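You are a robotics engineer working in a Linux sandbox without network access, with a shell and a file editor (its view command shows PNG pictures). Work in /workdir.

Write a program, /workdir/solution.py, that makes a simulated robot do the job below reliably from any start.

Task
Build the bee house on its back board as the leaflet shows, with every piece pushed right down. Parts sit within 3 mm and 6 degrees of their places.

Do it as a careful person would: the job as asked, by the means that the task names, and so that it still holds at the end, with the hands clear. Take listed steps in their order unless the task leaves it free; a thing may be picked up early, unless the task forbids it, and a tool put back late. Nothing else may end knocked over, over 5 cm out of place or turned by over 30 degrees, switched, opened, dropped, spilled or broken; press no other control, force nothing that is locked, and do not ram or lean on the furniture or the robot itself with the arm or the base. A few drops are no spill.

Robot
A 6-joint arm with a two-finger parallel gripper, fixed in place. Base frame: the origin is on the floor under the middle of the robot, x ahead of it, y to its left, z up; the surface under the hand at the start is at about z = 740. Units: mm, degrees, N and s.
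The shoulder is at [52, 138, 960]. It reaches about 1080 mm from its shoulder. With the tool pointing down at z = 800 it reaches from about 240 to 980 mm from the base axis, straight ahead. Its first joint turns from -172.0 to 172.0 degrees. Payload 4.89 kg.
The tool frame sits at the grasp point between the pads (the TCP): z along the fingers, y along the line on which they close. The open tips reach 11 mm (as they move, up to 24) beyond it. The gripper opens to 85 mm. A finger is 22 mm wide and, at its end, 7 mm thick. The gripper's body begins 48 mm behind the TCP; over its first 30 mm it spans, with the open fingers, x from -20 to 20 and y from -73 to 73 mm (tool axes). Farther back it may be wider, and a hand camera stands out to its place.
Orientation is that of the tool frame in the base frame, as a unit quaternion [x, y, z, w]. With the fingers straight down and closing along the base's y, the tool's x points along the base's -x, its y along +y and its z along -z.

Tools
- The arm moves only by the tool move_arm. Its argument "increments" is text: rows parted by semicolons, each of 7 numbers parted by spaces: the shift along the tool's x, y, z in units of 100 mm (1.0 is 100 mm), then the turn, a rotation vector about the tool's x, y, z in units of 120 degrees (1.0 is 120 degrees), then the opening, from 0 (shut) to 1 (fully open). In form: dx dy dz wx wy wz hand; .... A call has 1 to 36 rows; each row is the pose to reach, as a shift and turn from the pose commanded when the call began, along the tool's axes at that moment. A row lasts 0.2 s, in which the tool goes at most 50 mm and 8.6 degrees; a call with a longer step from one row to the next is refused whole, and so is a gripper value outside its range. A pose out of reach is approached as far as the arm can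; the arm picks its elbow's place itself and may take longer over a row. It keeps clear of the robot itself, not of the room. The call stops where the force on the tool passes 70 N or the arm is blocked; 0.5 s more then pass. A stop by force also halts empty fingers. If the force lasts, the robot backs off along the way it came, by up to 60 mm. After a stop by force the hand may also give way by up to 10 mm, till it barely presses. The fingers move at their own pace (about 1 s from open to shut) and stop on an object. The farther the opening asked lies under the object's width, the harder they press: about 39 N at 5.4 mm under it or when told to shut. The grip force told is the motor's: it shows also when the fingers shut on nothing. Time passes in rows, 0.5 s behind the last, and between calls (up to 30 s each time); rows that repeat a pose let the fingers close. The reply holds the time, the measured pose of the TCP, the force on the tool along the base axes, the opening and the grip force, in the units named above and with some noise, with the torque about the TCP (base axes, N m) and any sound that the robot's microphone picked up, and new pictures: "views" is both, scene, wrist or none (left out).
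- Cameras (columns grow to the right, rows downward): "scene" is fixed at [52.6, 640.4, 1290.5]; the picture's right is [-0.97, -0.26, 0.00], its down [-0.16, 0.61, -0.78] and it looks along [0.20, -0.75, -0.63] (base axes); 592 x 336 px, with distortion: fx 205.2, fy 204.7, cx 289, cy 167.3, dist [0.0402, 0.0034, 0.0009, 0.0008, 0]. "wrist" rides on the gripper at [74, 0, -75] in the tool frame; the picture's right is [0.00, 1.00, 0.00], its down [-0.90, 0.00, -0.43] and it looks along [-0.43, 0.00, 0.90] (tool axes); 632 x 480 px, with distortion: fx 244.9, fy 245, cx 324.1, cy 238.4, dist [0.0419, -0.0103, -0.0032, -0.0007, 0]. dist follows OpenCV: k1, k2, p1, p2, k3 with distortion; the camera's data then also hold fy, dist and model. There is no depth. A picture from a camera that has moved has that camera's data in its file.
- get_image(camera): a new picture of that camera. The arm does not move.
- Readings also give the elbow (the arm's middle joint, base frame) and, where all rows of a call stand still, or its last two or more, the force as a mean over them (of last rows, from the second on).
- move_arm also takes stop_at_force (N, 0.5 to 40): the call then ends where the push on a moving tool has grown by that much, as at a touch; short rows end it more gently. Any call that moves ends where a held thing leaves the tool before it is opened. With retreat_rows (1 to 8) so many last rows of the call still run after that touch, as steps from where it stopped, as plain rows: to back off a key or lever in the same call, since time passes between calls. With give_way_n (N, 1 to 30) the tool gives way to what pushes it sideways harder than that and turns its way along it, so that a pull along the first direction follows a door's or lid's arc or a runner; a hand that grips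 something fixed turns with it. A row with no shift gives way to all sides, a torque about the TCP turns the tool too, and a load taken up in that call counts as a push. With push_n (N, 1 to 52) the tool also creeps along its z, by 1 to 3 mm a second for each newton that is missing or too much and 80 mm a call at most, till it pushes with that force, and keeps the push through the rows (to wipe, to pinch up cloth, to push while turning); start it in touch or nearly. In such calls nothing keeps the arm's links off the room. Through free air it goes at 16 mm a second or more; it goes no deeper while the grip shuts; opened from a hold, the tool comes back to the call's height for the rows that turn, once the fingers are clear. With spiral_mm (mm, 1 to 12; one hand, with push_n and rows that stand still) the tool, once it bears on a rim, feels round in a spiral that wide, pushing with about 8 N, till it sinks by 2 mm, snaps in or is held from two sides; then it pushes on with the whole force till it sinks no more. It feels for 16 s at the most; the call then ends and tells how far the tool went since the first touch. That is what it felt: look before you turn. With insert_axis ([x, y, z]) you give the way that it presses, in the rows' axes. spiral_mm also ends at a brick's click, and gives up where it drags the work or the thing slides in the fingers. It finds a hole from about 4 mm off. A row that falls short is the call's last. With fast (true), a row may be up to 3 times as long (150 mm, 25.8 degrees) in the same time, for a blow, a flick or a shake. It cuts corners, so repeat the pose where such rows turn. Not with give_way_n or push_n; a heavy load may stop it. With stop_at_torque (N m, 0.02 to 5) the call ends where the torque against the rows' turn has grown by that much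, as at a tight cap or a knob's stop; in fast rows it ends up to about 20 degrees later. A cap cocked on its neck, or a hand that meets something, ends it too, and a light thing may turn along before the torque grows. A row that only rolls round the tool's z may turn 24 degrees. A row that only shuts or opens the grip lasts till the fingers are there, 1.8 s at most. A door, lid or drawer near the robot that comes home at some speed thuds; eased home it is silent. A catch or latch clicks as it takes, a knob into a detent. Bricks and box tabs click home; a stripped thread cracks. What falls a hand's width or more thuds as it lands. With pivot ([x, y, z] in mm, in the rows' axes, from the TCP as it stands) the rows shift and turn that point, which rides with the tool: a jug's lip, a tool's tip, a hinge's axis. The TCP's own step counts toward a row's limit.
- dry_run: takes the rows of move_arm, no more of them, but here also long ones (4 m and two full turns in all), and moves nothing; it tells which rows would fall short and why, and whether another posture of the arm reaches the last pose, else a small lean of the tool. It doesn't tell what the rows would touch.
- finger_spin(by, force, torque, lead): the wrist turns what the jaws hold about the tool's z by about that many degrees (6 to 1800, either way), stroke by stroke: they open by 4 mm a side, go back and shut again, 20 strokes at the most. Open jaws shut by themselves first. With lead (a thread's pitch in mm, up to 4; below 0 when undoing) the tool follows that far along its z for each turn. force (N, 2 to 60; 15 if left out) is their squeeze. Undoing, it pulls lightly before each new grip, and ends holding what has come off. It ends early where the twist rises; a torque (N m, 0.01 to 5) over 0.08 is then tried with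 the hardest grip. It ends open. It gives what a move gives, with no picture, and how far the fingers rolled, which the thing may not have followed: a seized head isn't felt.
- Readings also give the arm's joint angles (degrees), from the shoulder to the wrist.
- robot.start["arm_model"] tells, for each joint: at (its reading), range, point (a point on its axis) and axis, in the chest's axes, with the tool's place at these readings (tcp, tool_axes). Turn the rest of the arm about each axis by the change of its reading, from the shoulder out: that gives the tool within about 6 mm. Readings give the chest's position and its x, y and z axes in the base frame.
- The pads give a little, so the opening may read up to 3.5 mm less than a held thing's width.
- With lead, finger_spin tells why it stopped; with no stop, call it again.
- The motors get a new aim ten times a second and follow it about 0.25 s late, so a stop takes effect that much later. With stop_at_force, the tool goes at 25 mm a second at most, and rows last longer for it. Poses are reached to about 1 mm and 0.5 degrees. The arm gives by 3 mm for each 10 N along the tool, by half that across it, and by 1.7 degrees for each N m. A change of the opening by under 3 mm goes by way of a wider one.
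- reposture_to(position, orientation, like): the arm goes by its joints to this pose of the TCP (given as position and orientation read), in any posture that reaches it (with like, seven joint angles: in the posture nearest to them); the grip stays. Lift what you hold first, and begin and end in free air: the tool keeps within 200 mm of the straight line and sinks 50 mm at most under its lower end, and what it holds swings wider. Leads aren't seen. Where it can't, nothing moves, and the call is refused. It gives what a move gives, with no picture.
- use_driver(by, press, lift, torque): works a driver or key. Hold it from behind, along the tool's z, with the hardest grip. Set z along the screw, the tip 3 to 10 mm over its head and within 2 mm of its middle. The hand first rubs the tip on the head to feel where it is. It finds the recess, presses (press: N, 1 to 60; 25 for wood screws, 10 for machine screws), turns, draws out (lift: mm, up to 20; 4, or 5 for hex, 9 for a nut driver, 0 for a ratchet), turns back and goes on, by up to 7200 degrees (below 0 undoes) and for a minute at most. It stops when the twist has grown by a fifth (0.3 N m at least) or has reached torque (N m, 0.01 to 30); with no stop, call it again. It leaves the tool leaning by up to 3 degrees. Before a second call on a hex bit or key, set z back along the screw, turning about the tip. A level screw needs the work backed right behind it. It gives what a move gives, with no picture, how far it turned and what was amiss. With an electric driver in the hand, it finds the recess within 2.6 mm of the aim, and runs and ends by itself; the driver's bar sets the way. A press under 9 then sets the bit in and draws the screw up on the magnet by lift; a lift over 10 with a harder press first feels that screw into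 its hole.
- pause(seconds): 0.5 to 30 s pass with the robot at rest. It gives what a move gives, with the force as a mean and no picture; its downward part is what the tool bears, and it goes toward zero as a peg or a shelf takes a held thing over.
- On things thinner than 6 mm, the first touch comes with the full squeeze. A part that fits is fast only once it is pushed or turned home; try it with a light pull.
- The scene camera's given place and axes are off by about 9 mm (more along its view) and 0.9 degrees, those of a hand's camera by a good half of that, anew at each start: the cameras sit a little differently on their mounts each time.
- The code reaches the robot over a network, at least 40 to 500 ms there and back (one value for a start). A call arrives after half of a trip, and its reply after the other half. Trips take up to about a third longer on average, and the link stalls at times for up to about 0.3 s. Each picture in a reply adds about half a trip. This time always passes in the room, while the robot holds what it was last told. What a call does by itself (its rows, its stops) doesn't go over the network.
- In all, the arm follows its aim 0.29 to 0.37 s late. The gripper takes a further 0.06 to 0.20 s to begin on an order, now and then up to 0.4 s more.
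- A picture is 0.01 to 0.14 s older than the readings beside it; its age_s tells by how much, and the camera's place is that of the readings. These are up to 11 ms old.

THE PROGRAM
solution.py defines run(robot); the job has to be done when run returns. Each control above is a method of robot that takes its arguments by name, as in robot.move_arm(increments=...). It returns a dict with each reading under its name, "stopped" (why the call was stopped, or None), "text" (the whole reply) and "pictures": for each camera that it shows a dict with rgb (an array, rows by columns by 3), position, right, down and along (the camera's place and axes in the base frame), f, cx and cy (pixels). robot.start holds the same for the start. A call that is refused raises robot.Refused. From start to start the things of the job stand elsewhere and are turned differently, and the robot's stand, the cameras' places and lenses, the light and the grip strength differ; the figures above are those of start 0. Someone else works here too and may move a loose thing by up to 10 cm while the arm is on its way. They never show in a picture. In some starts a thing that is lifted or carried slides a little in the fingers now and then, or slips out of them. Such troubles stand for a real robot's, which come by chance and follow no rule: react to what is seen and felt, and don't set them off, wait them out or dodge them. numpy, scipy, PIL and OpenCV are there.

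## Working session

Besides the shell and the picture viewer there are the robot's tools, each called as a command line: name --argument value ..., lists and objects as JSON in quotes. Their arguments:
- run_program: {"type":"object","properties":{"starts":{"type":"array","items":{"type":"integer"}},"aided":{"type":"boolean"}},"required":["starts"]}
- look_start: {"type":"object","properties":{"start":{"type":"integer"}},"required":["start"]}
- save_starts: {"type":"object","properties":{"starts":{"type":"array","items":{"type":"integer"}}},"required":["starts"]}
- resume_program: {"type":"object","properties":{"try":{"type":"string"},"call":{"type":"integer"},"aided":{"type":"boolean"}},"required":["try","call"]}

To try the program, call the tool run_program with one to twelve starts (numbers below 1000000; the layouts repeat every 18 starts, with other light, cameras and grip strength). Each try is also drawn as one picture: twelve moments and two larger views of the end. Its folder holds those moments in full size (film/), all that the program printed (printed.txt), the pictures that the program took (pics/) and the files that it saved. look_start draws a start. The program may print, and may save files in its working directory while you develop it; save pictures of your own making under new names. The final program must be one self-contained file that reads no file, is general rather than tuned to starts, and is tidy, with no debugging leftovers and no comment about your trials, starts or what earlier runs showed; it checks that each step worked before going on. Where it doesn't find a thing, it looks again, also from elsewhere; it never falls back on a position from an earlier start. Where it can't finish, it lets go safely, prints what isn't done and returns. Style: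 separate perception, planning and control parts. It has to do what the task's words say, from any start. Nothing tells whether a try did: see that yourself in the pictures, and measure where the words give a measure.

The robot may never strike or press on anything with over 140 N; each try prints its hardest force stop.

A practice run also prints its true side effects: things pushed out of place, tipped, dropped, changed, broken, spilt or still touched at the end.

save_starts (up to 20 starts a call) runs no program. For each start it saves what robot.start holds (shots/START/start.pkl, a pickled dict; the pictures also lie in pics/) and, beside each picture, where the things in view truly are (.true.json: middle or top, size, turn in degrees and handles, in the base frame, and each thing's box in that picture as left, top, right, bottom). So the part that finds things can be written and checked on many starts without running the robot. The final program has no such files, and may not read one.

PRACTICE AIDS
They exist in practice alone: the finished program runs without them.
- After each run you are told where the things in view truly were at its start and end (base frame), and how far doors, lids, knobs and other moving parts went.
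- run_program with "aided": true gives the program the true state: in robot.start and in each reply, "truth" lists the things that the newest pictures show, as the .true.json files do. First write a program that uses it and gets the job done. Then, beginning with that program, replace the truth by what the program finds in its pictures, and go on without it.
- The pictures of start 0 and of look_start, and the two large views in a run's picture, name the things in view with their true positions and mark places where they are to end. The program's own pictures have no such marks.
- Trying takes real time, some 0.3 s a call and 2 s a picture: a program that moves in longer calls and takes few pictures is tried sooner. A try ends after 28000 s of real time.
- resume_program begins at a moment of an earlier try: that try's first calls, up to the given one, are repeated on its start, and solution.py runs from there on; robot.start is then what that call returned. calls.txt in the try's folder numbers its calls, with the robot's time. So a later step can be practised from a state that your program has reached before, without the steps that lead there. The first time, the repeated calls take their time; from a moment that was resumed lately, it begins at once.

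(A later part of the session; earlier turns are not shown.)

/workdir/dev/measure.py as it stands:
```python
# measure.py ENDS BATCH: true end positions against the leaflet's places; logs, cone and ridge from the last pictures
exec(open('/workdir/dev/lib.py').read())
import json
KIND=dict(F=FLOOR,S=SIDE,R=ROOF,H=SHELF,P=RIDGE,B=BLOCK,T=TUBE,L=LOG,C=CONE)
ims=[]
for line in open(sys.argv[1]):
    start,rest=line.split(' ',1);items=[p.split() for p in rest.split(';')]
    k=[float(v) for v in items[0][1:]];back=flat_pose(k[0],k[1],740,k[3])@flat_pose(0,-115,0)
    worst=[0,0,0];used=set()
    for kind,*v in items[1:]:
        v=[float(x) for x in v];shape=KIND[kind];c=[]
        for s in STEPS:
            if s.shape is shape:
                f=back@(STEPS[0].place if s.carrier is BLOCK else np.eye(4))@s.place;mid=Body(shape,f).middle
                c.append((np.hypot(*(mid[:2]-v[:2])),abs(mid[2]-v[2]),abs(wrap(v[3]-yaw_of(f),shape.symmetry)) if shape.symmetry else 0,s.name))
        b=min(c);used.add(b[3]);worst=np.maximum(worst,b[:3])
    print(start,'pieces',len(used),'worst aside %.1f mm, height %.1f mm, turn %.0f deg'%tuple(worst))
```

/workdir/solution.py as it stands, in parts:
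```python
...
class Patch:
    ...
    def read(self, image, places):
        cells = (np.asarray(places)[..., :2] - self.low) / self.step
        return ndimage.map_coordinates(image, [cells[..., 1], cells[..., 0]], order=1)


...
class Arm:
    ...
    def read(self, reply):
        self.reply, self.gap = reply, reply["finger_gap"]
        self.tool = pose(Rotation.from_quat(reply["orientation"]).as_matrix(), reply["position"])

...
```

View /workdir/dev/a.png

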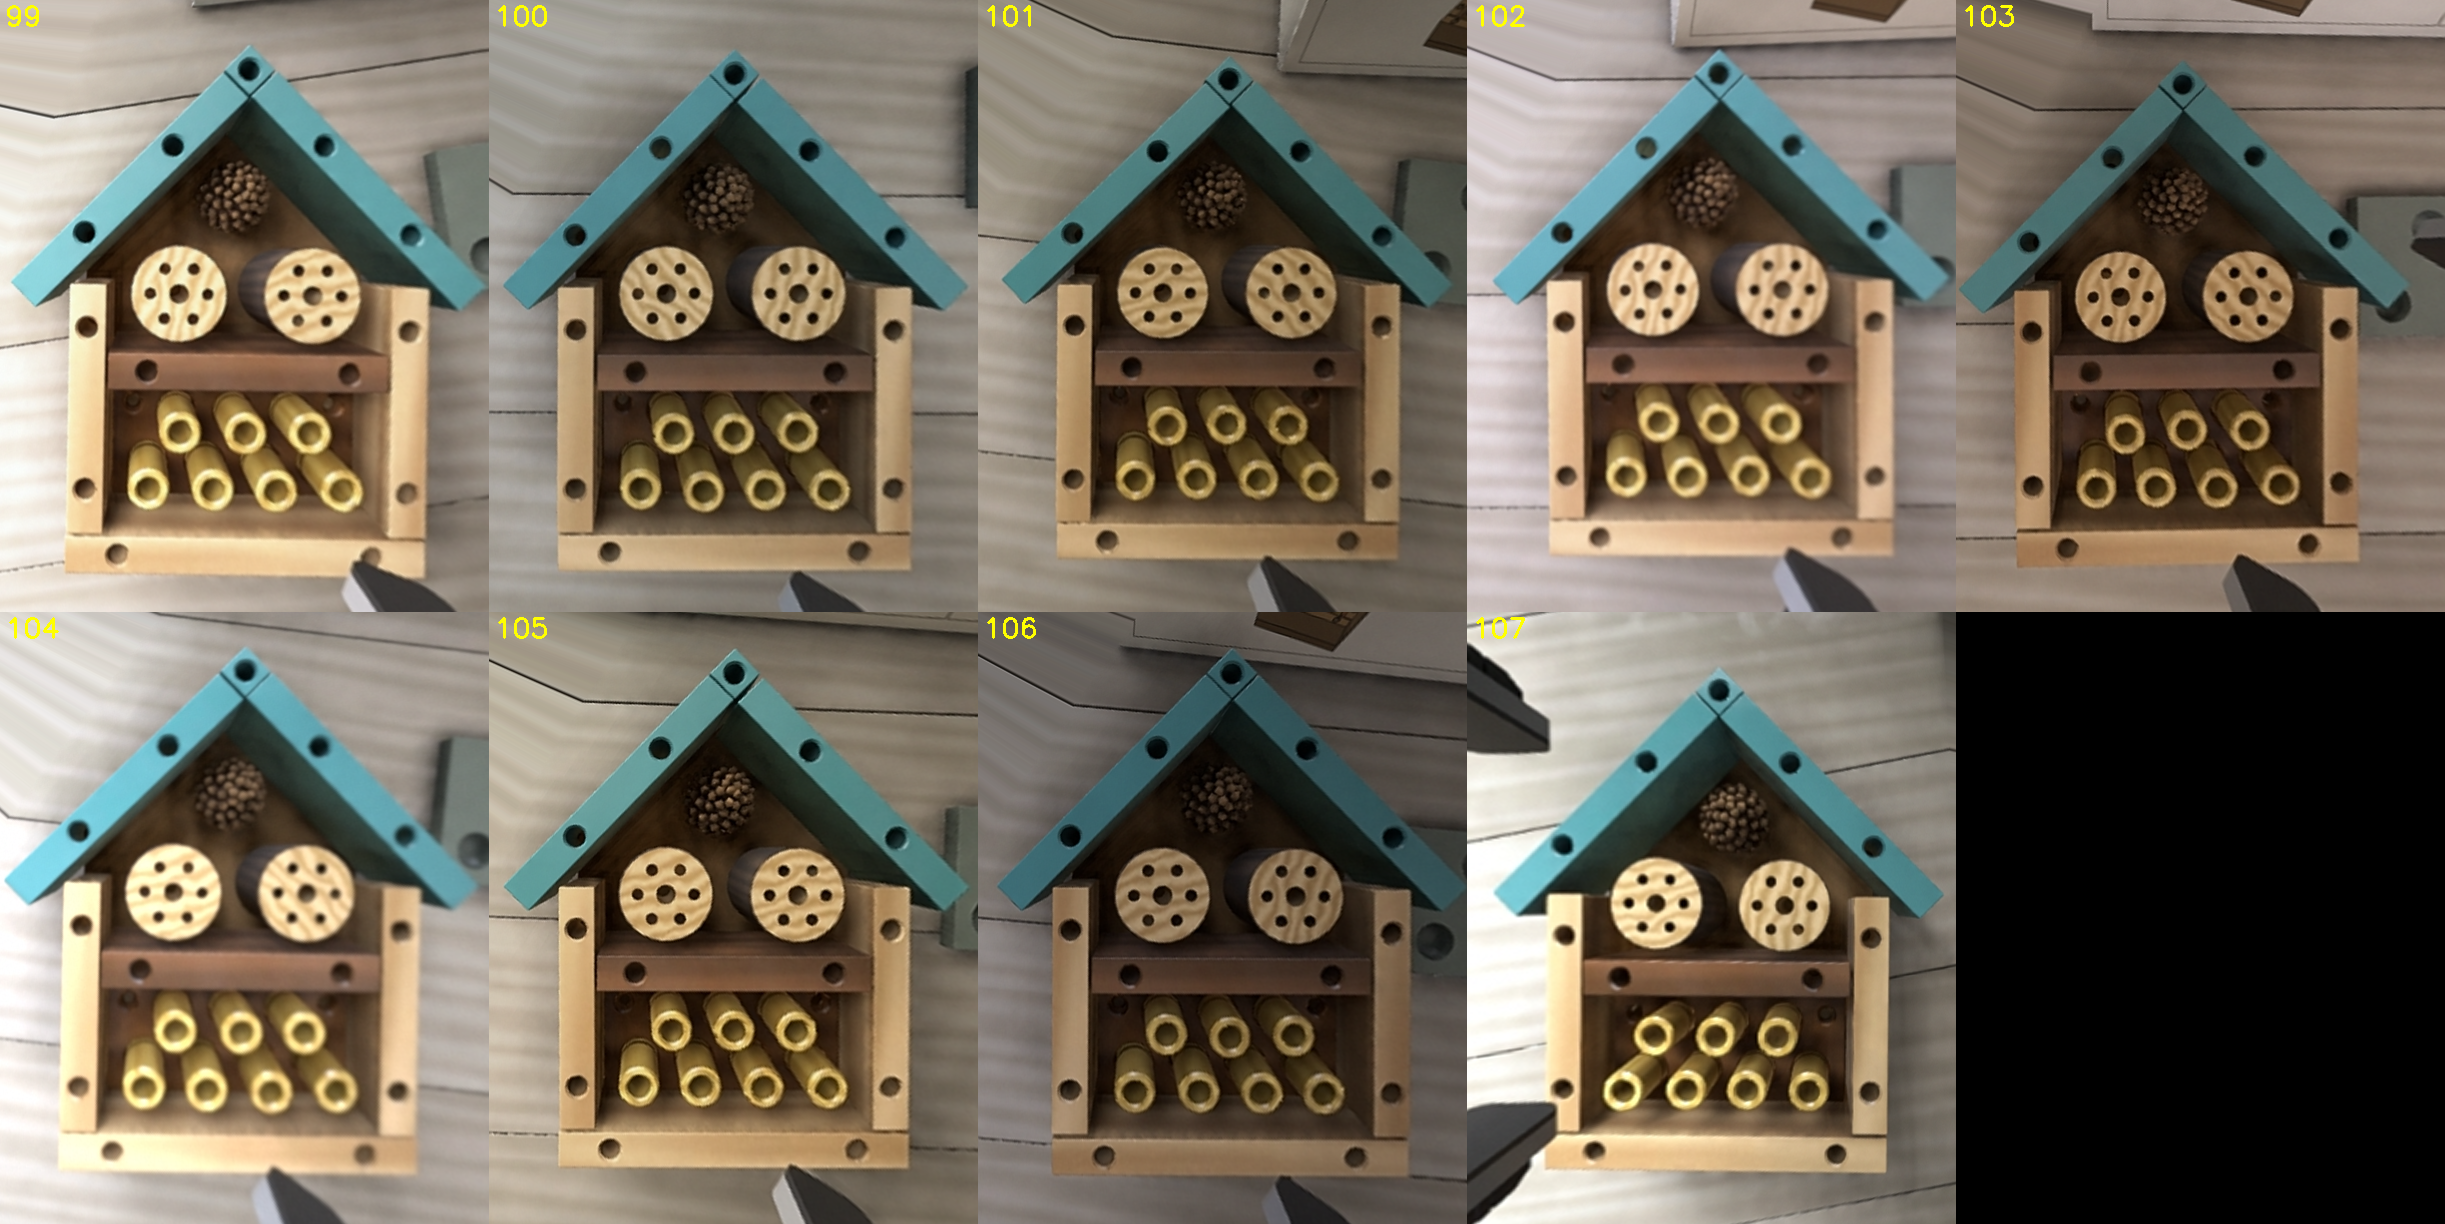

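run_program --starts '[1003,2048,31337,40404,55555,60607,77777,123456,234567,500000]'

```text
start 1003: the program ran to its end; ended at 712 s after 236 calls; force stops 0; side effects: none; picture: runs/018_start1003/film.png
truly, at the start (base frame, mm): bee house back board middle [795.0, 292.0, 760.0], turned -90.0 degrees; floor board middle [654.0, 402.0, 767.0], turned 179.0 degrees; side board middle [631.0, 473.0, 767.0], turned 4.0 degrees; roof board middle [740.0, 531.0, 767.0], turned -3.0 degrees; shelf board middle [586.0, 522.0, 767.0], turned -3.0 degrees; side board middle [700.0, 602.0, 767.0], turned -14.0 degrees; roof board middle [785.0, 670.0, 767.0], turned 170.0 degrees; ridge post middle [801.0, 454.0, 767.0], turned -148.0 degrees; nesting block middle [699.0, 111.0, 754.0], turned -93.0 degrees; bamboo tube middle [575.0, 226.0, 764.0], turned -122.0 degrees; bamboo tube middle [888.0, 161.0, 764.0], turned 24.0 degrees; bamboo tube middle [518.0, 226.0, 764.0], turned -14.0 degrees; bamboo tube middle [731.0, -3.0, 764.0], turned -161.0 degrees; bamboo tube middle [618.0, -89.0, 764.0], turned -93.0 degrees; bamboo tube middle [640.0, 306.0, 764.0], turned -110.0 degrees; bamboo tube middle [919.0, 32.0, 764.0], turned -20.0 degrees
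truly, at the end (base frame, mm): bee house back board middle [798.0, 293.0, 760.0], turned -90.0 degrees; floor board middle [690.0, 294.0, 785.0], turned 90.0 degrees; side board middle [753.0, 364.0, 785.0], turned 0.0 degrees; roof board middle [849.0, 346.0, 785.0], turned -45.0 degrees; shelf board middle [770.0, 293.0, 785.0], turned 90.0 degrees; side board middle [754.0, 223.0, 786.0], turned 0.0 degrees; roof board middle [849.0, 242.0, 786.0], turned -135.0 degrees; ridge post middle [901.0, 294.0, 785.0], turned -135.0 degrees; nesting block middle [730.0, 293.0, 772.0], turned -89.0 degrees; bamboo tube middle [718.0, 250.0, 789.0], turned -49.0 degrees; bamboo tube middle [742.0, 293.0, 788.0], turned -42.0 degrees; bamboo tube middle [718.0, 279.0, 788.0], turned 59.0 degrees; bamboo tube middle [743.0, 321.0, 788.0], turned -145.0 degrees; bamboo tube middle [718.0, 335.0, 788.0], turned -71.0 degrees; bamboo tube middle [743.0, 265.0, 789.0], turned -174.0 degrees; bamboo tube middle [718.0, 307.0, 788.0], turned 40.0 degrees
The bee house is built.

start 2048: the program ran to its end; ended at 738 s after 244 calls; force stops 0; side effects: none; picture: runs/018_start2048/film.png
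truly, at the start (base frame, mm): bee house back board middle [697.0, 252.0, 760.0], turned -83.0 degrees; floor board middle [709.0, 374.0, 767.0], turned 6.0 degrees; side board middle [674.0, 428.0, 767.0], turned 13.0 degrees; roof board middle [696.0, 510.0, 767.0], turned -4.0 degrees; shelf board middle [827.0, 517.0, 767.0], turned -122.0 degrees; side board middle [705.0, 570.0, 767.0], turned 27.0 degrees; roof board middle [782.0, 669.0, 767.0], turned 0.0 degrees; ridge post middle [917.0, 504.0, 767.0], turned -105.0 degrees; nesting block middle [643.0, 78.0, 754.0], turned -109.0 degrees; bamboo tube middle [699.0, -192.0, 764.0], turned -112.0 degrees; bamboo tube middle [535.0, 150.0, 764.0], turned 10.0 degrees; bamboo tube middle [533.0, -72.0, 764.0], turned 50.0 degrees; bamboo tube middle [488.0, 153.0, 764.0], turned 156.0 degrees; bamboo tube middle [840.0, 407.0, 764.0], turned -111.0 degrees; bamboo tube middle [602.0, -38.0, 764.0], turned 73.0 degrees; bamboo tube middle [670.0, -244.0, 764.0], turned 91.0 degrees
truly, at the end (base frame, mm): bee house back board middle [697.0, 255.0, 760.0], turned -83.0 degrees; floor board middle [590.0, 242.0, 785.0], turned -83.0 degrees; side board middle [644.0, 319.0, 785.0], turned 7.0 degrees; roof board middle [741.0, 313.0, 785.0], turned -38.0 degrees; shelf board middle [669.0, 252.0, 785.0], turned 97.0 degrees; side board middle [662.0, 181.0, 786.0], turned 7.0 degrees; roof board middle [755.0, 210.0, 786.0], turned 52.0 degrees; ridge post middle [799.0, 268.0, 785.0], turned -128.0 degrees; nesting block middle [630.0, 247.0, 772.0], turned -83.0 degrees; bamboo tube middle [613.0, 286.0, 788.0], turned -95.0 degrees; bamboo tube middle [624.0, 204.0, 789.0], turned 62.0 degrees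; bamboo tube middle [620.0, 232.0, 788.0], turned 115.0 degrees; bamboo tube middle [640.0, 276.0, 788.0], turned -172.0 degrees; bamboo tube middle [647.0, 221.0, 789.0], turned -161.0 degrees; bamboo tube middle [617.0, 259.0, 788.0], turned 138.0 degrees; bamboo tube middle [643.0, 249.0, 788.0], turned 45.0 degrees
The bee house is built.

start 31337: the program ran to its end; ended at 894 s after 281 calls; force stops 0; side effects: none; picture: runs/018_start31337/film.png
truly, at the start (base frame, mm): bee house back board middle [696.0, 306.0, 760.0], turned -101.0 degrees; floor board middle [768.0, 443.0, 767.0], turned 1.0 degrees; side board middle [607.0, 476.0, 767.0], turned -21.0 degrees; roof board middle [656.0, 541.0, 767.0], turned 6.0 degrees; shelf board middle [715.0, 587.0, 767.0], turned -1.0 degrees; side board middle [849.0, 578.0, 767.0], turned 16.0 degrees; roof board middle [810.0, 737.0, 767.0], turned -43.0 degrees; ridge post middle [954.0, 447.0, 767.0], turned 45.0 degrees; nesting block middle [669.0, 115.0, 754.0], turned -87.0 degrees; bamboo tube middle [806.0, 123.0, 768.0], turned -91.0 degrees; bamboo tube middle [905.0, 140.0, 764.0], turned 5.0 degrees; bamboo tube middle [822.0, -64.0, 764.0], turned -158.0 degrees; bamboo tube middle [568.0, -64.0, 764.0], turned -88.0 degrees; bamboo tube middle [896.0, 198.0, 764.0], turned 75.0 degrees; bamboo tube middle [776.0, -159.0, 764.0], turned -76.0 degrees; bamboo tube middle [849.0, -119.0, 764.0], turned -173.0 degrees
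truly, at the end (base frame, mm): bee house back board middle [696.0, 305.0, 760.0], turned -102.0 degrees; floor board middle [591.0, 328.0, 785.0], turned 79.0 degrees; side board middle [667.0, 383.0, 785.0], turned -12.0 degrees; roof board middle [757.0, 346.0, 785.0], turned -57.0 degrees; shelf board middle [669.0, 312.0, 785.0], turned 78.0 degrees; side board middle [639.0, 246.0, 786.0], turned -12.0 degrees; roof board middle [736.0, 244.0, 786.0], turned 34.0 degrees; ridge post middle [797.0, 284.0, 785.0], turned 33.0 degrees; nesting block middle [630.0, 319.0, 772.0], turned -102.0 degrees; bamboo tube middle [636.0, 289.0, 789.0], turned -71.0 degrees; bamboo tube middle [642.0, 317.0, 788.0], turned 125.0 degrees; bamboo tube middle [620.0, 335.0, 788.0], turned -40.0 degrees; bamboo tube middle [615.0, 307.0, 788.0], turned 118.0 degrees; bamboo tube middle [648.0, 345.0, 788.0], turned -83.0 degrees; bamboo tube middle [626.0, 363.0, 788.0], turned -152.0 degrees; drilled log middle [696.0, 275.0, 783.0], turned 138.0 degrees
nesting block: the bamboo tube is not where it was
right side: the side board slipped out
right roof: the roof board slipped out
The bee house is built.

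start 40404: the program ran to its end; ended at 711 s after 230 calls; force stops 0; side effects: none; picture: runs/018_start40404/film.png
truly, at the start (base frame, mm): bee house back board middle [680.0, 300.0, 760.0], turned -90.0 degrees; floor board middle [601.0, 420.0, 767.0], turned -166.0 degrees; side board middle [673.0, 475.0, 767.0], turned 6.0 degrees; roof board middle [633.0, 527.0, 767.0], turned 4.0 degrees; shelf board middle [671.0, 588.0, 767.0], turned -6.0 degrees; side board middle [655.0, 627.0, 767.0], turned 0.0 degrees; roof board middle [631.0, 667.0, 767.0], turned 4.0 degrees; ridge post middle [644.0, 708.0, 767.0], turned -118.0 degrees; nesting block middle [432.0, 130.0, 754.0], turned -44.0 degrees; bamboo tube middle [603.0, -24.0, 764.0], turned 156.0 degrees; bamboo tube middle [609.0, 75.0, 764.0], turned -95.0 degrees; bamboo tube middle [480.0, 333.0, 764.0], turned -56.0 degrees; bamboo tube middle [589.0, 141.0, 764.0], turned -84.0 degrees; bamboo tube middle [788.0, 134.0, 764.0], turned 124.0 degrees; bamboo tube middle [624.0, -93.0, 764.0], turned 152.0 degrees; bamboo tube middle [786.0, 187.0, 764.0], turned -5.0 degrees
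truly, at the end (base frame, mm): bee house back board middle [678.0, 298.0, 760.0], turned -90.0 degrees; floor board middle [571.0, 299.0, 785.0], turned 90.0 degrees; side board middle [635.0, 368.0, 785.0], turned 0.0 degrees; roof board middle [729.0, 246.0, 786.0], turned 45.0 degrees; shelf board middle [651.0, 298.0, 785.0], turned -90.0 degrees; side board middle [634.0, 229.0, 786.0], turned 0.0 degrees; roof board middle [730.0, 350.0, 785.0], turned -45.0 degrees; ridge post middle [782.0, 298.0, 785.0], turned -135.0 degrees; nesting block middle [611.0, 298.0, 772.0], turned -90.0 degrees; bamboo tube middle [598.0, 283.0, 788.0], turned -145.0 degrees; bamboo tube middle [623.0, 270.0, 789.0], turned -158.0 degrees; bamboo tube middle [624.0, 298.0, 788.0], turned -126.0 degrees; bamboo tube middle [597.0, 256.0, 789.0], turned -24.0 degrees; bamboo tube middle [623.0, 327.0, 788.0], turned 132.0 degrees; bamboo tube middle [598.0, 313.0, 788.0], turned -155.0 degrees; bamboo tube middle [598.0, 340.0, 788.0], turned 11.0 degrees
The bee house is built.

start 55555: the program ran to its end; ended at 713 s after 248 calls; force stops 0; side effects: none; picture: runs/018_start55555/film.png
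truly, at the start (base frame, mm): bee house back board middle [733.0, 266.0, 760.0], turned -88.0 degrees; floor board middle [752.0, 379.0, 767.0], turned 1.0 degrees; side board middle [625.0, 427.0, 767.0], turned 4.0 degrees; roof board middle [707.0, 469.0, 767.0], turned 2.0 degrees; shelf board middle [718.0, 508.0, 767.0], turned -3.0 degrees; side board middle [683.0, 575.0, 767.0], turned -176.0 degrees; roof board middle [689.0, 652.0, 767.0], turned 6.0 degrees; ridge post middle [903.0, 570.0, 767.0], turned -155.0 degrees; nesting block middle [597.0, 48.0, 754.0], turned 141.0 degrees; bamboo tube middle [730.0, -99.0, 764.0], turned 176.0 degrees; bamboo tube middle [523.0, 191.0, 764.0], turned 51.0 degrees; bamboo tube middle [591.0, -80.0, 764.0], turned -169.0 degrees; bamboo tube middle [490.0, 11.0, 764.0], turned -71.0 degrees; bamboo tube middle [508.0, 255.0, 764.0], turned -158.0 degrees; bamboo tube middle [831.0, 31.0, 764.0], turned 59.0 degrees; bamboo tube middle [615.0, -234.0, 764.0], turned -113.0 degrees
truly, at the end (base frame, mm): bee house back board middle [732.0, 264.0, 760.0], turned -89.0 degrees; floor board middle [626.0, 262.0, 785.0], turned -89.0 degrees; side board middle [687.0, 333.0, 785.0], turned 1.0 degrees; roof board middle [785.0, 213.0, 786.0], turned 46.0 degrees; shelf board middle [704.0, 264.0, 785.0], turned -89.0 degrees; side board middle [690.0, 194.0, 786.0], turned -179.0 degrees; roof board middle [783.0, 317.0, 785.0], turned -44.0 degrees; ridge post middle [836.0, 266.0, 785.0], turned 136.0 degrees; nesting block middle [665.0, 263.0, 772.0], turned -89.0 degrees; bamboo tube middle [677.0, 263.0, 788.0], turned 121.0 degrees; bamboo tube middle [654.0, 248.0, 788.0], turned 111.0 degrees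; bamboo tube middle [679.0, 235.0, 789.0], turned 131.0 degrees; bamboo tube middle [653.0, 276.0, 788.0], turned -13.0 degrees; bamboo tube middle [678.0, 290.0, 788.0], turned -143.0 degrees; bamboo tube middle [653.0, 304.0, 788.0], turned 72.0 degrees; bamboo tube middle [653.0, 220.0, 789.0], turned -54.0 degrees
left side: the side board slipped out
The bee house is built.

start 60607: the program ran to its end; ended at 724 s after 242 calls; force stops 0; side effects: none; picture: runs/018_start60607/film.png
truly, at the start (base frame, mm): bee house back board middle [794.0, 222.0, 760.0], turned -86.0 degrees; floor board middle [745.0, 349.0, 767.0], turned 1.0 degrees; side board middle [755.0, 383.0, 767.0], turned 0.0 degrees; roof board middle [751.0, 419.0, 767.0], turned 3.0 degrees; shelf board middle [833.0, 475.0, 767.0], turned 0.0 degrees; side board middle [763.0, 527.0, 767.0], turned 14.0 degrees; roof board middle [601.0, 484.0, 767.0], turned -158.0 degrees; ridge post middle [769.0, 615.0, 767.0], turned -22.0 degrees; nesting block middle [617.0, -5.0, 754.0], turned 42.0 degrees; bamboo tube middle [576.0, 236.0, 764.0], turned -87.0 degrees; bamboo tube middle [906.0, -63.0, 764.0], turned 74.0 degrees; bamboo tube middle [906.0, 96.0, 764.0], turned 133.0 degrees; bamboo tube middle [905.0, 4.0, 764.0], turned 147.0 degrees; bamboo tube middle [614.0, -197.0, 764.0], turned 63.0 degrees; bamboo tube middle [952.0, 266.0, 764.0], turned 24.0 degrees; bamboo tube middle [599.0, 163.0, 764.0], turned -10.0 degrees
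truly, at the end (base frame, mm): bee house back board middle [793.0, 223.0, 760.0], turned -86.0 degrees; floor board middle [686.0, 215.0, 785.0], turned -86.0 degrees; side board middle [754.0, 149.0, 786.0], turned -175.0 degrees; roof board middle [848.0, 175.0, 786.0], turned 49.0 degrees; shelf board middle [765.0, 220.0, 785.0], turned -85.0 degrees; side board middle [744.0, 289.0, 785.0], turned 4.0 degrees; roof board middle [840.0, 278.0, 785.0], turned 139.0 degrees; nesting block middle [725.0, 217.0, 772.0], turned -86.0 degrees; bamboo tube middle [739.0, 190.0, 789.0], turned -119.0 degrees; bamboo tube middle [710.0, 258.0, 788.0], turned 83.0 degrees; bamboo tube middle [712.0, 230.0, 788.0], turned -157.0 degrees; bamboo tube middle [736.0, 247.0, 788.0], turned 174.0 degrees; bamboo tube middle [737.0, 218.0, 788.0], turned 8.0 degrees; bamboo tube middle [716.0, 175.0, 789.0], turned 100.0 degrees; bamboo tube middle [714.0, 203.0, 788.0], turned 60.0 degrees; drilled log middle [797.0, 253.0, 783.0], turned 94.0 degrees
The bee house is built.

start 77777: the program ran to its end; ended at 901 s after 280 calls; force stops 0; side effects: none; picture: runs/018_start77777/film.png
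truly, at the start (base frame, mm): bee house back board middle [696.0, 306.0, 760.0], turned -101.0 degrees; floor board middle [768.0, 443.0, 767.0], turned 1.0 degrees; side board middle [607.0, 476.0, 767.0], turned -21.0 degrees; roof board middle [656.0, 541.0, 767.0], turned 6.0 degrees; shelf board middle [715.0, 587.0, 767.0], turned -1.0 degrees; side board middle [849.0, 578.0, 767.0], turned 16.0 degrees; roof board middle [810.0, 737.0, 767.0], turned -43.0 degrees; ridge post middle [954.0, 447.0, 767.0], turned 45.0 degrees; nesting block middle [669.0, 116.0, 754.0], turned -87.0 degrees; bamboo tube middle [806.0, 123.0, 768.0], turned -91.0 degrees; bamboo tube middle [905.0, 140.0, 764.0], turned 5.0 degrees; bamboo tube middle [822.0, -63.0, 764.0], turned -158.0 degrees; bamboo tube middle [568.0, -64.0, 764.0], turned -88.0 degrees; bamboo tube middle [896.0, 198.0, 764.0], turned 75.0 degrees; bamboo tube middle [776.0, -159.0, 764.0], turned -76.0 degrees; bamboo tube middle [849.0, -119.0, 764.0], turned -173.0 degrees
truly, at the end (base frame, mm): bee house back board middle [696.0, 305.0, 760.0], turned -102.0 degrees; floor board middle [591.0, 327.0, 785.0], turned 78.0 degrees; side board middle [667.0, 383.0, 785.0], turned -12.0 degrees; roof board middle [757.0, 345.0, 785.0], turned -57.0 degrees; shelf board middle [668.0, 312.0, 785.0], turned 78.0 degrees; side board middle [638.0, 246.0, 786.0], turned -12.0 degrees; roof board middle [736.0, 244.0, 786.0], turned 33.0 degrees; nesting block middle [629.0, 319.0, 772.0], turned -102.0 degrees; bamboo tube middle [608.0, 280.0, 789.0], turned -49.0 degrees; bamboo tube middle [636.0, 290.0, 789.0], turned -71.0 degrees; bamboo tube middle [641.0, 317.0, 788.0], turned 137.0 degrees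; bamboo tube middle [626.0, 363.0, 788.0], turned -51.0 degrees; bamboo tube middle [614.0, 308.0, 788.0], turned 128.0 degrees; bamboo tube middle [648.0, 345.0, 788.0], turned -59.0 degrees; bamboo tube middle [620.0, 336.0, 788.0], turned -132.0 degrees; drilled log middle [708.0, 334.0, 783.0], turned 138.0 degrees
The bee house is built.

start 123456: the program ran to its end; ended at 700 s after 244 calls; force stops 0; side effects: none; picture: runs/018_start123456/film.png
truly, at the start (base frame, mm): bee house back board middle [680.0, 300.0, 760.0], turned -90.0 degrees; floor board middle [601.0, 420.0, 767.0], turned -166.0 degrees; side board middle [672.0, 476.0, 767.0], turned 6.0 degrees; roof board middle [633.0, 527.0, 767.0], turned 4.0 degrees; shelf board middle [671.0, 588.0, 767.0], turned -6.0 degrees; side board middle [655.0, 627.0, 767.0], turned 0.0 degrees; roof board middle [630.0, 667.0, 767.0], turned 4.0 degrees; ridge post middle [643.0, 709.0, 767.0], turned -118.0 degrees; nesting block middle [432.0, 130.0, 754.0], turned -44.0 degrees; bamboo tube middle [603.0, -24.0, 764.0], turned 156.0 degrees; bamboo tube middle [609.0, 76.0, 764.0], turned -95.0 degrees; bamboo tube middle [480.0, 333.0, 764.0], turned -56.0 degrees; bamboo tube middle [589.0, 141.0, 764.0], turned -84.0 degrees; bamboo tube middle [788.0, 134.0, 764.0], turned 124.0 degrees; bamboo tube middle [624.0, -92.0, 764.0], turned 152.0 degrees; bamboo tube middle [786.0, 187.0, 764.0], turned -5.0 degrees
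truly, at the end (base frame, mm): bee house back board middle [680.0, 301.0, 760.0], turned -90.0 degrees; floor board middle [573.0, 301.0, 785.0], turned -90.0 degrees; side board middle [635.0, 371.0, 785.0], turned 0.0 degrees; roof board middle [731.0, 353.0, 785.0], turned -45.0 degrees; shelf board middle [652.0, 301.0, 785.0], turned 90.0 degrees; side board middle [636.0, 230.0, 786.0], turned 0.0 degrees; roof board middle [732.0, 248.0, 786.0], turned 45.0 degrees; ridge post middle [784.0, 301.0, 785.0], turned -135.0 degrees; nesting block middle [612.0, 300.0, 772.0], turned -90.0 degrees; bamboo tube middle [599.0, 286.0, 788.0], turned -141.0 degrees; bamboo tube middle [624.0, 273.0, 789.0], turned -156.0 degrees; bamboo tube middle [600.0, 342.0, 788.0], turned -47.0 degrees; bamboo tube middle [599.0, 258.0, 789.0], turned -23.0 degrees; bamboo tube middle [625.0, 328.0, 788.0], turned 136.0 degrees; bamboo tube middle [625.0, 300.0, 788.0], turned 94.0 degrees; bamboo tube middle [600.0, 315.0, 788.0], turned 60.0 degrees
left log: the hand did not get hold of the drilled log
The bee house is built.

start 234567: the program ran to its end; ended at 741 s after 238 calls; force stops 0; side effects: none; picture: runs/018_start234567/film.png
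truly, at the start (base frame, mm): bee house back board middle [736.0, 264.0, 760.0], turned -99.0 degrees; floor board middle [706.0, 398.0, 767.0], turned 1.0 degrees; side board middle [705.0, 433.0, 767.0], turned 0.0 degrees; roof board middle [698.0, 477.0, 767.0], turned 7.0 degrees; shelf board middle [625.0, 530.0, 767.0], turned -2.0 degrees; side board middle [858.0, 538.0, 767.0], turned 177.0 degrees; roof board middle [679.0, 670.0, 767.0], turned 10.0 degrees; ridge post middle [660.0, 577.0, 767.0], turned -20.0 degrees; nesting block middle [599.0, 1.0, 754.0], turned 18.0 degrees; bamboo tube middle [857.0, 45.0, 764.0], turned 74.0 degrees; bamboo tube middle [483.0, 278.0, 764.0], turned 159.0 degrees; bamboo tube middle [841.0, 6.0, 764.0], turned 122.0 degrees; bamboo tube middle [844.0, 132.0, 764.0], turned 137.0 degrees; bamboo tube middle [565.0, 79.0, 764.0], turned -129.0 degrees; bamboo tube middle [716.0, -113.0, 764.0], turned 166.0 degrees; bamboo tube middle [574.0, 271.0, 764.0], turned -35.0 degrees
truly, at the end (base frame, mm): bee house back board middle [736.0, 264.0, 760.0], turned -99.0 degrees; floor board middle [630.0, 281.0, 785.0], turned 81.0 degrees; side board middle [703.0, 340.0, 785.0], turned -9.0 degrees; roof board middle [795.0, 308.0, 785.0], turned -54.0 degrees; shelf board middle [708.0, 269.0, 785.0], turned 81.0 degrees; side board middle [681.0, 202.0, 786.0], turned 171.0 degrees; roof board middle [778.0, 204.0, 786.0], turned 36.0 degrees; ridge post middle [838.0, 248.0, 785.0], turned 36.0 degrees; nesting block middle [669.0, 275.0, 772.0], turned -99.0 degrees; bamboo tube middle [664.0, 319.0, 788.0], turned 66.0 degrees; bamboo tube middle [655.0, 263.0, 788.0], turned -150.0 degrees; bamboo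 tube middle [681.0, 274.0, 788.0], turned 50.0 degrees; bamboo tube middle [677.0, 247.0, 789.0], turned 65.0 degrees; bamboo tube middle [658.0, 292.0, 788.0], turned -83.0 degrees; bamboo tube middle [685.0, 301.0, 788.0], turned 162.0 degrees; bamboo tube middle [650.0, 235.0, 789.0], turned 14.0 degrees
nesting block: the hand did not get hold of the nesting block
The bee house is built.

start 500000: the program ran to its end; ended at 722 s after 244 calls; force stops 0; side effects: none; picture: runs/018_start500000/film.png
truly, at the start (base frame, mm): bee house back board middle [697.0, 252.0, 760.0], turned -83.0 degrees; floor board middle [709.0, 374.0, 767.0], turned 6.0 degrees; side board middle [674.0, 428.0, 767.0], turned 13.0 degrees; roof board middle [696.0, 510.0, 767.0], turned -4.0 degrees; shelf board middle [827.0, 517.0, 767.0], turned -122.0 degrees; side board middle [705.0, 570.0, 767.0], turned 27.0 degrees; roof board middle [782.0, 669.0, 767.0], turned 0.0 degrees; ridge post middle [917.0, 504.0, 767.0], turned -105.0 degrees; nesting block middle [643.0, 78.0, 754.0], turned -109.0 degrees; bamboo tube middle [699.0, -192.0, 764.0], turned -112.0 degrees; bamboo tube middle [535.0, 150.0, 764.0], turned 10.0 degrees; bamboo tube middle [533.0, -72.0, 764.0], turned 50.0 degrees; bamboo tube middle [488.0, 153.0, 764.0], turned 156.0 degrees; bamboo tube middle [840.0, 407.0, 764.0], turned -111.0 degrees; bamboo tube middle [602.0, -38.0, 764.0], turned 73.0 degrees; bamboo tube middle [670.0, -244.0, 764.0], turned 91.0 degrees
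truly, at the end (base frame, mm): bee house back board middle [697.0, 251.0, 760.0], turned -82.0 degrees; floor board middle [591.0, 236.0, 785.0], turned -82.0 degrees; side board middle [644.0, 314.0, 785.0], turned 8.0 degrees; roof board middle [741.0, 310.0, 785.0], turned -37.0 degrees; shelf board middle [669.0, 247.0, 785.0], turned 98.0 degrees; side board middle [663.0, 176.0, 786.0], turned 8.0 degrees; roof board middle [755.0, 206.0, 786.0], turned 53.0 degrees; ridge post middle [800.0, 266.0, 785.0], turned 143.0 degrees; nesting block middle [630.0, 241.0, 772.0], turned -82.0 degrees; bamboo tube middle [620.0, 225.0, 788.0], turned -45.0 degrees; bamboo tube middle [643.0, 243.0, 788.0], turned -50.0 degrees; bamboo tube middle [612.0, 280.0, 788.0], turned 88.0 degrees; bamboo tube middle [647.0, 215.0, 789.0], turned 101.0 degrees; bamboo tube middle [639.0, 270.0, 788.0], turned -96.0 degrees; bamboo tube middle [623.0, 197.0, 789.0], turned 139.0 degrees; bamboo tube middle [616.0, 253.0, 788.0], turned 172.0 degrees
The bee house is built.
```

```bash
cd /workdir; cat > dev/ends_018.txt <<'E'
1003 K 798 293 760 -90; F 690 294 785 90; S 753 364 785 0; R 849 346 785 -45; H 770 293 785 90; S 754 223 786 0; R 849 242 786 -135; P 901 294 785 -135; B 730 293 772 -89; T 718 250 789; T 742 293 788; T 718 279 788; T 743 321 788; T 718 335 788; T 743 265 789; T 718 307 788
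2048 K 697 255 760 -83; F 590 242 785 -83; S 644 319 785 7; R 741 313 785 -38; H 669 252 785 97; S 662 181 786 7; R 755 210 786 52; P 799 268 785 -128; B 630 247 772 -83; T 613 286 788; T 624 204 789; T 620 232 788; T 640 276 788; T 647 221 789; T 617 259 788; T 643 249 788
31337 K 696 305 760 -102; F 591 328 785 79; S 667 383 785 -12; R 757 346 785 -57; H 669 312 785 78; S 639 246 786 -12; R 736 244 786 34; P 797 284 785 33; B 630 319 772 -102; T 636 289 789; T 642 317 788; T 620 335 788; T 615 307 788; T 648 345 788; T 626 363 788; L 696 275 783 138
40404 K 678 298 760 -90; F 571 299 785 90; S 635 368 785 0; R 729 246 786 45; H 651 298 785 -90; S 634 229 786 0; R 730 350 785 -45; P 782 298 785 -135; B 611 298 772 -90; T 598 283 788; T 623 270 789; T 624 298 788; T 597 256 789; T 623 327 788; T 598 313 788; T 598 340 788
55555 K 732 264 760 -89; F 626 262 785 -89; S 687 333 785 1; R 785 213 786 46; H 704 264 785 -89; S 690 194 786 -179; R 783 317 785 -44; P 836 266 785 136; B 665 263 772 -89; T 677 263 788; T 654 248 788; T 679 235 789; T 653 276 788; T 678 290 788; T 653 304 788; T 653 220 789
60607 K 793 223 760 -86; F 686 215 785 -86; S 754 149 786 -175; R 848 175 786 49; H 765 220 785 -85; S 744 289 785 4; R 840 278 785 139; B 725 217 772 -86; T 739 190 789; T 710 258 788; T 712 230 788; T 736 247 788; T 737 218 788; T 716 175 789; T 714 203 788; L 797 253 783 94
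77777 K 696 305 760 -102; F 591 327 785 78; S 667 383 785 -12; R 757 345 785 -57; H 668 312 785 78; S 638 246 786 -12; R 736 244 786 33; B 629 319 772 -102; T 608 280 789; T 636 290 789; T 641 317 788; T 626 363 788; T 614 308 788; T 648 345 788; T 620 336 788; L 708 334 783 138
123456 K 680 301 760 -90; F 573 301 785 -90; S 635 371 785 0; R 731 353 785 -45; H 652 301 785 90; S 636 230 786 0; R 732 248 786 45; P 784 301 785 -135; B 612 300 772 -90; T 599 286 788; T 624 273 789; T 600 342 788; T 599 258 789; T 625 328 788; T 625 300 788; T 600 315 788
234567 K 736 264 760 -99; F 630 281 785 81; S 703 340 785 -9; R 795 308 785 -54; H 708 269 785 81; S 681 202 786 171; R 778 204 786 36; P 838 248 785 36; B 669 275 772 -99; T 664 319 788; T 655 263 788; T 681 274 788; T 677 247 789; T 658 292 788; T 685 301 788; T 650 235 789
500000 K 697 251 760 -82; F 591 236 785 -82; S 644 314 785 8; R 741 310 785 -37; H 669 247 785 98; S 663 176 786 8; R 755 206 786 53; P 800 266 785 143; B 630 241 772 -82; T 620 225 788; T 643 243 788; T 612 280 788; T 647 215 789; T 639 270 788; T 623 197 789; T 616 253 788
E
python3 dev/measure.py dev/ends_018.txt; python3 dev/tops.py dev/ends_018.txt 018; cat runs/01[678]_*/printed.txt | sed 's/.*: //; s/the .* slipped out/slipped/; s/.*did not get hold.*/missed grasp/; s/.*not where it was/not where it was/' | sort | uniq -c; grep -l slipped runs/01[678]_*/printed.txt | wc -l; md5sum solution.py dev/final_v1.py; grep -n "print(\|^import\|^from" solution.py
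```

```text
1003 pieces 15 worst aside 1.4 mm, height 0.6 mm, turn 1 deg
2048 pieces 15 worst aside 1.4 mm, height 0.6 mm, turn 0 deg
31337 pieces 15 worst aside 1.2 mm, height 0.6 mm, turn 1 deg
40404 pieces 15 worst aside 1.0 mm, height 0.6 mm, turn 0 deg
55555 pieces 15 worst aside 1.8 mm, height 0.6 mm, turn 0 deg
60607 pieces 15 worst aside 1.6 mm, height 0.6 mm, turn 1 deg
77777 pieces 15 worst aside 1.3 mm, height 0.6 mm, turn 0 deg
123456 pieces 15 worst aside 1.4 mm, height 0.6 mm, turn 0 deg
234567 pieces 15 worst aside 2.1 mm, height 0.6 mm, turn 0 deg
500000 pieces 15 worst aside 1.5 mm, height 0.6 mm, turn 0 deg
     28 The bee house is built.
      5 missed grasp
      2 not where it was
     14 slipped
9
c021ace5976923903ee050dcc906f7c7  solution.py
c021ace5976923903ee050dcc906f7c7  dev/final_v1.py
12:import collections
13:import functools
14:import itertools
16:import cv2
17:import numpy as np
18:from scipy import ndimage
19:from scipy.spatial.transform import Rotation
2009:                print(f"{name}: {setback}")
2021:                print(f"withdrawing: {setback}")
2029:    print("The bee house is built." if complete else f"Not done: {', '.join(left) or 'the last check'}.")
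```

View /workdir/dev/a.png

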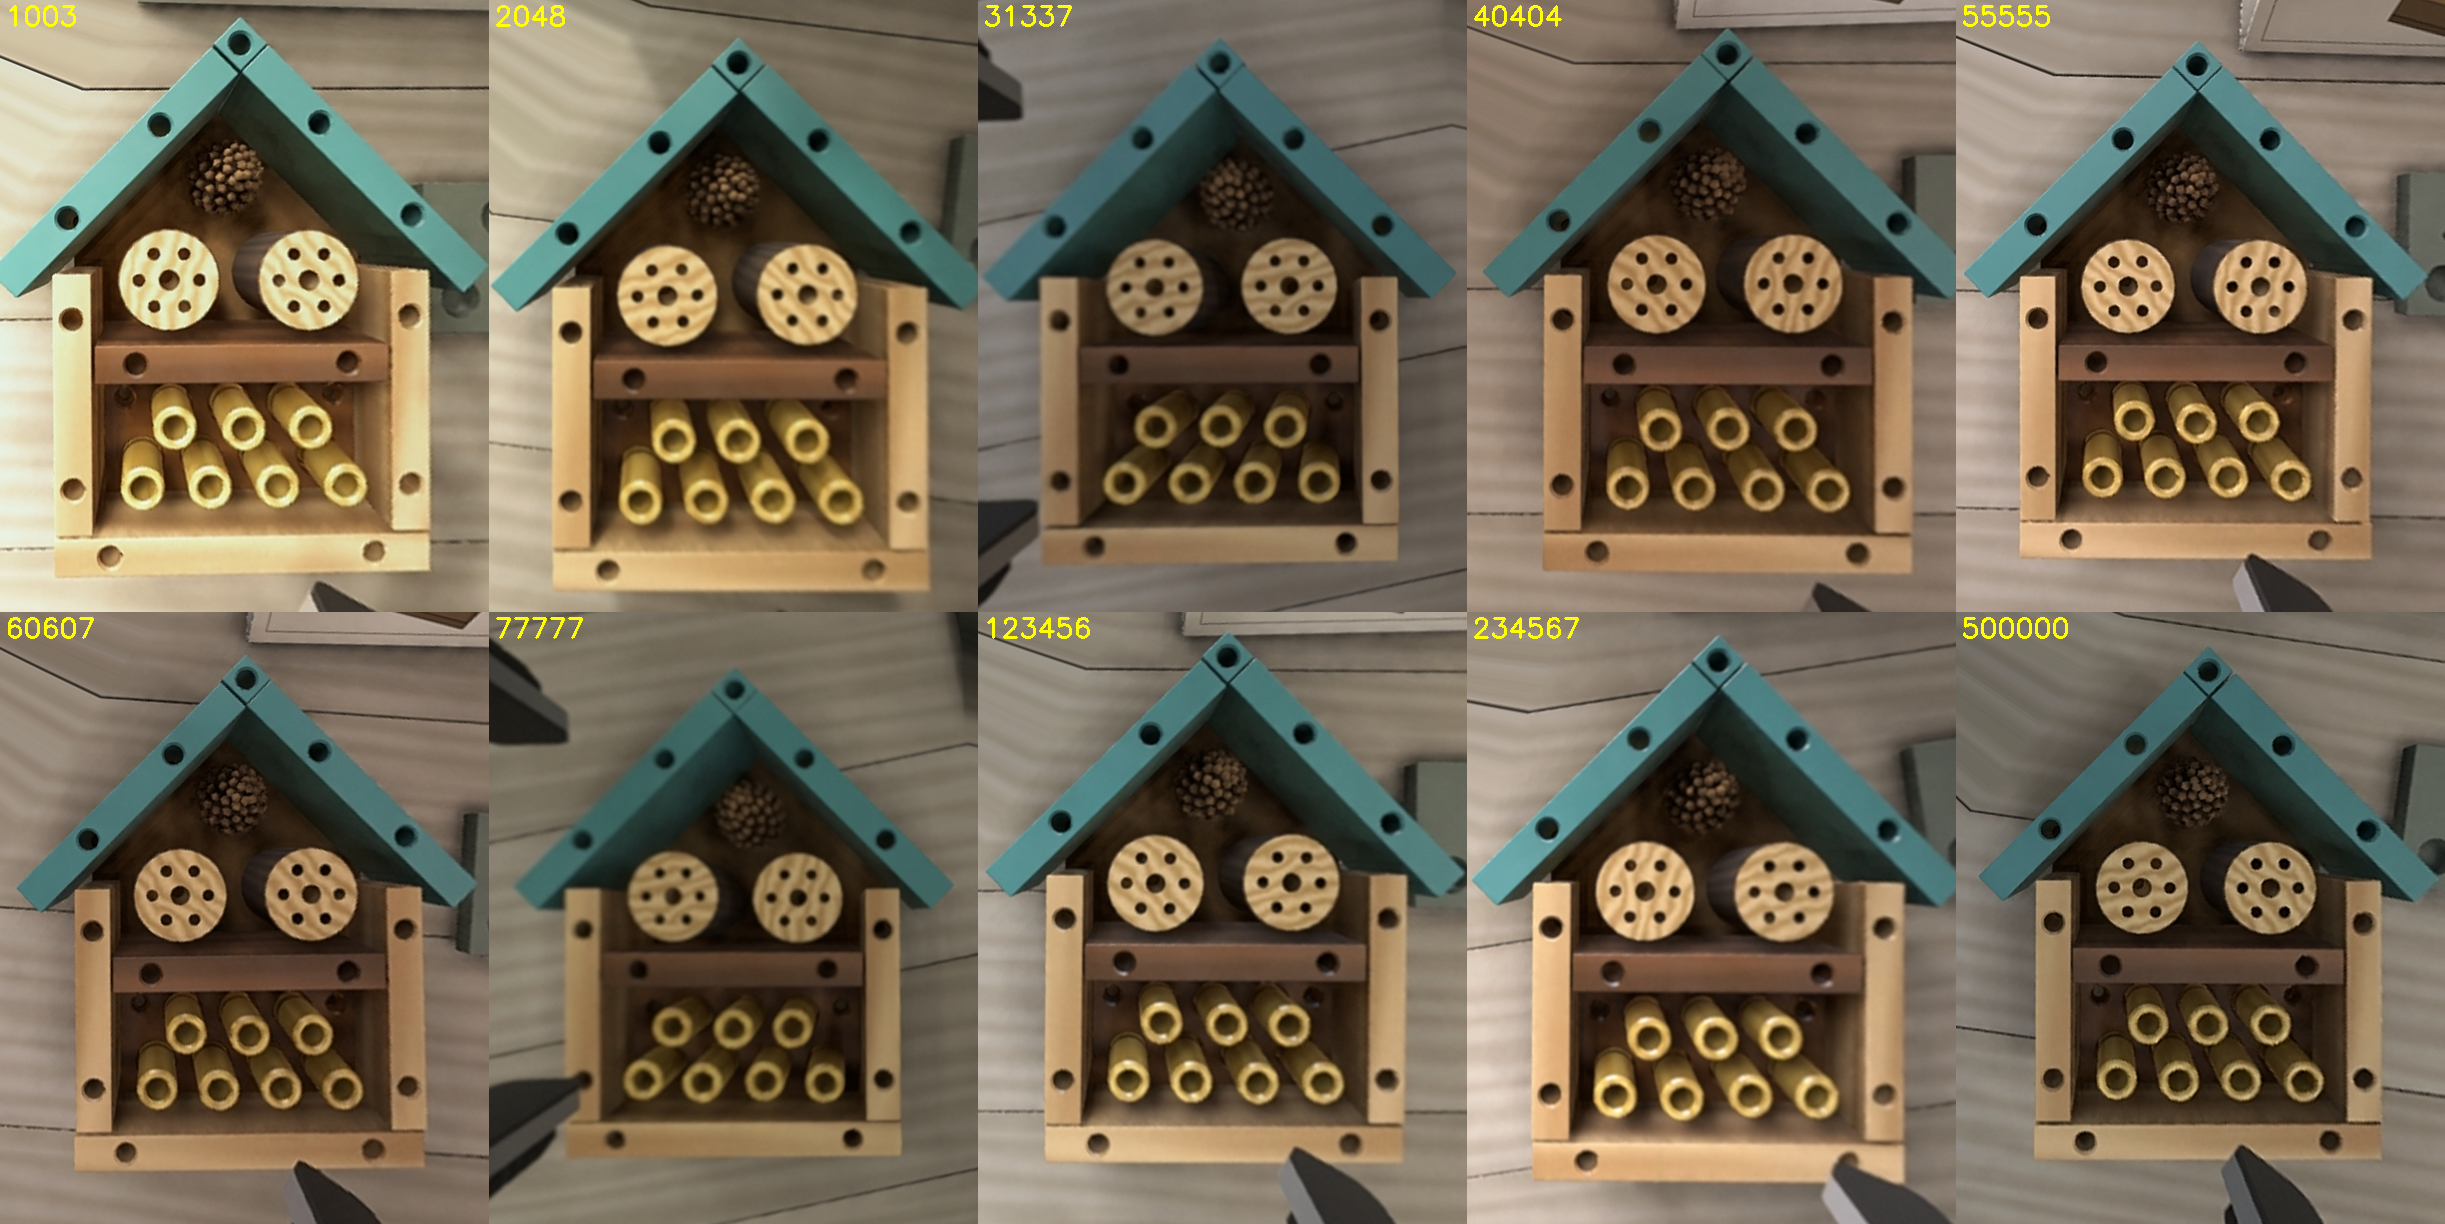

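```bash
cd /workdir && md5sum solution.py dev/final_v1.py && python3 -c "import ast;ast.parse(open('solution.py').read());print('parses')" && wc -l solution.py && grep -nE "open\(|pickle|truth|imread|np\.load" solution.py | head
```

```text
c021ace5976923903ee050dcc906f7c7  solution.py
c021ace5976923903ee050dcc906f7c7  dev/final_v1.py
parses
2029 solution.py
```

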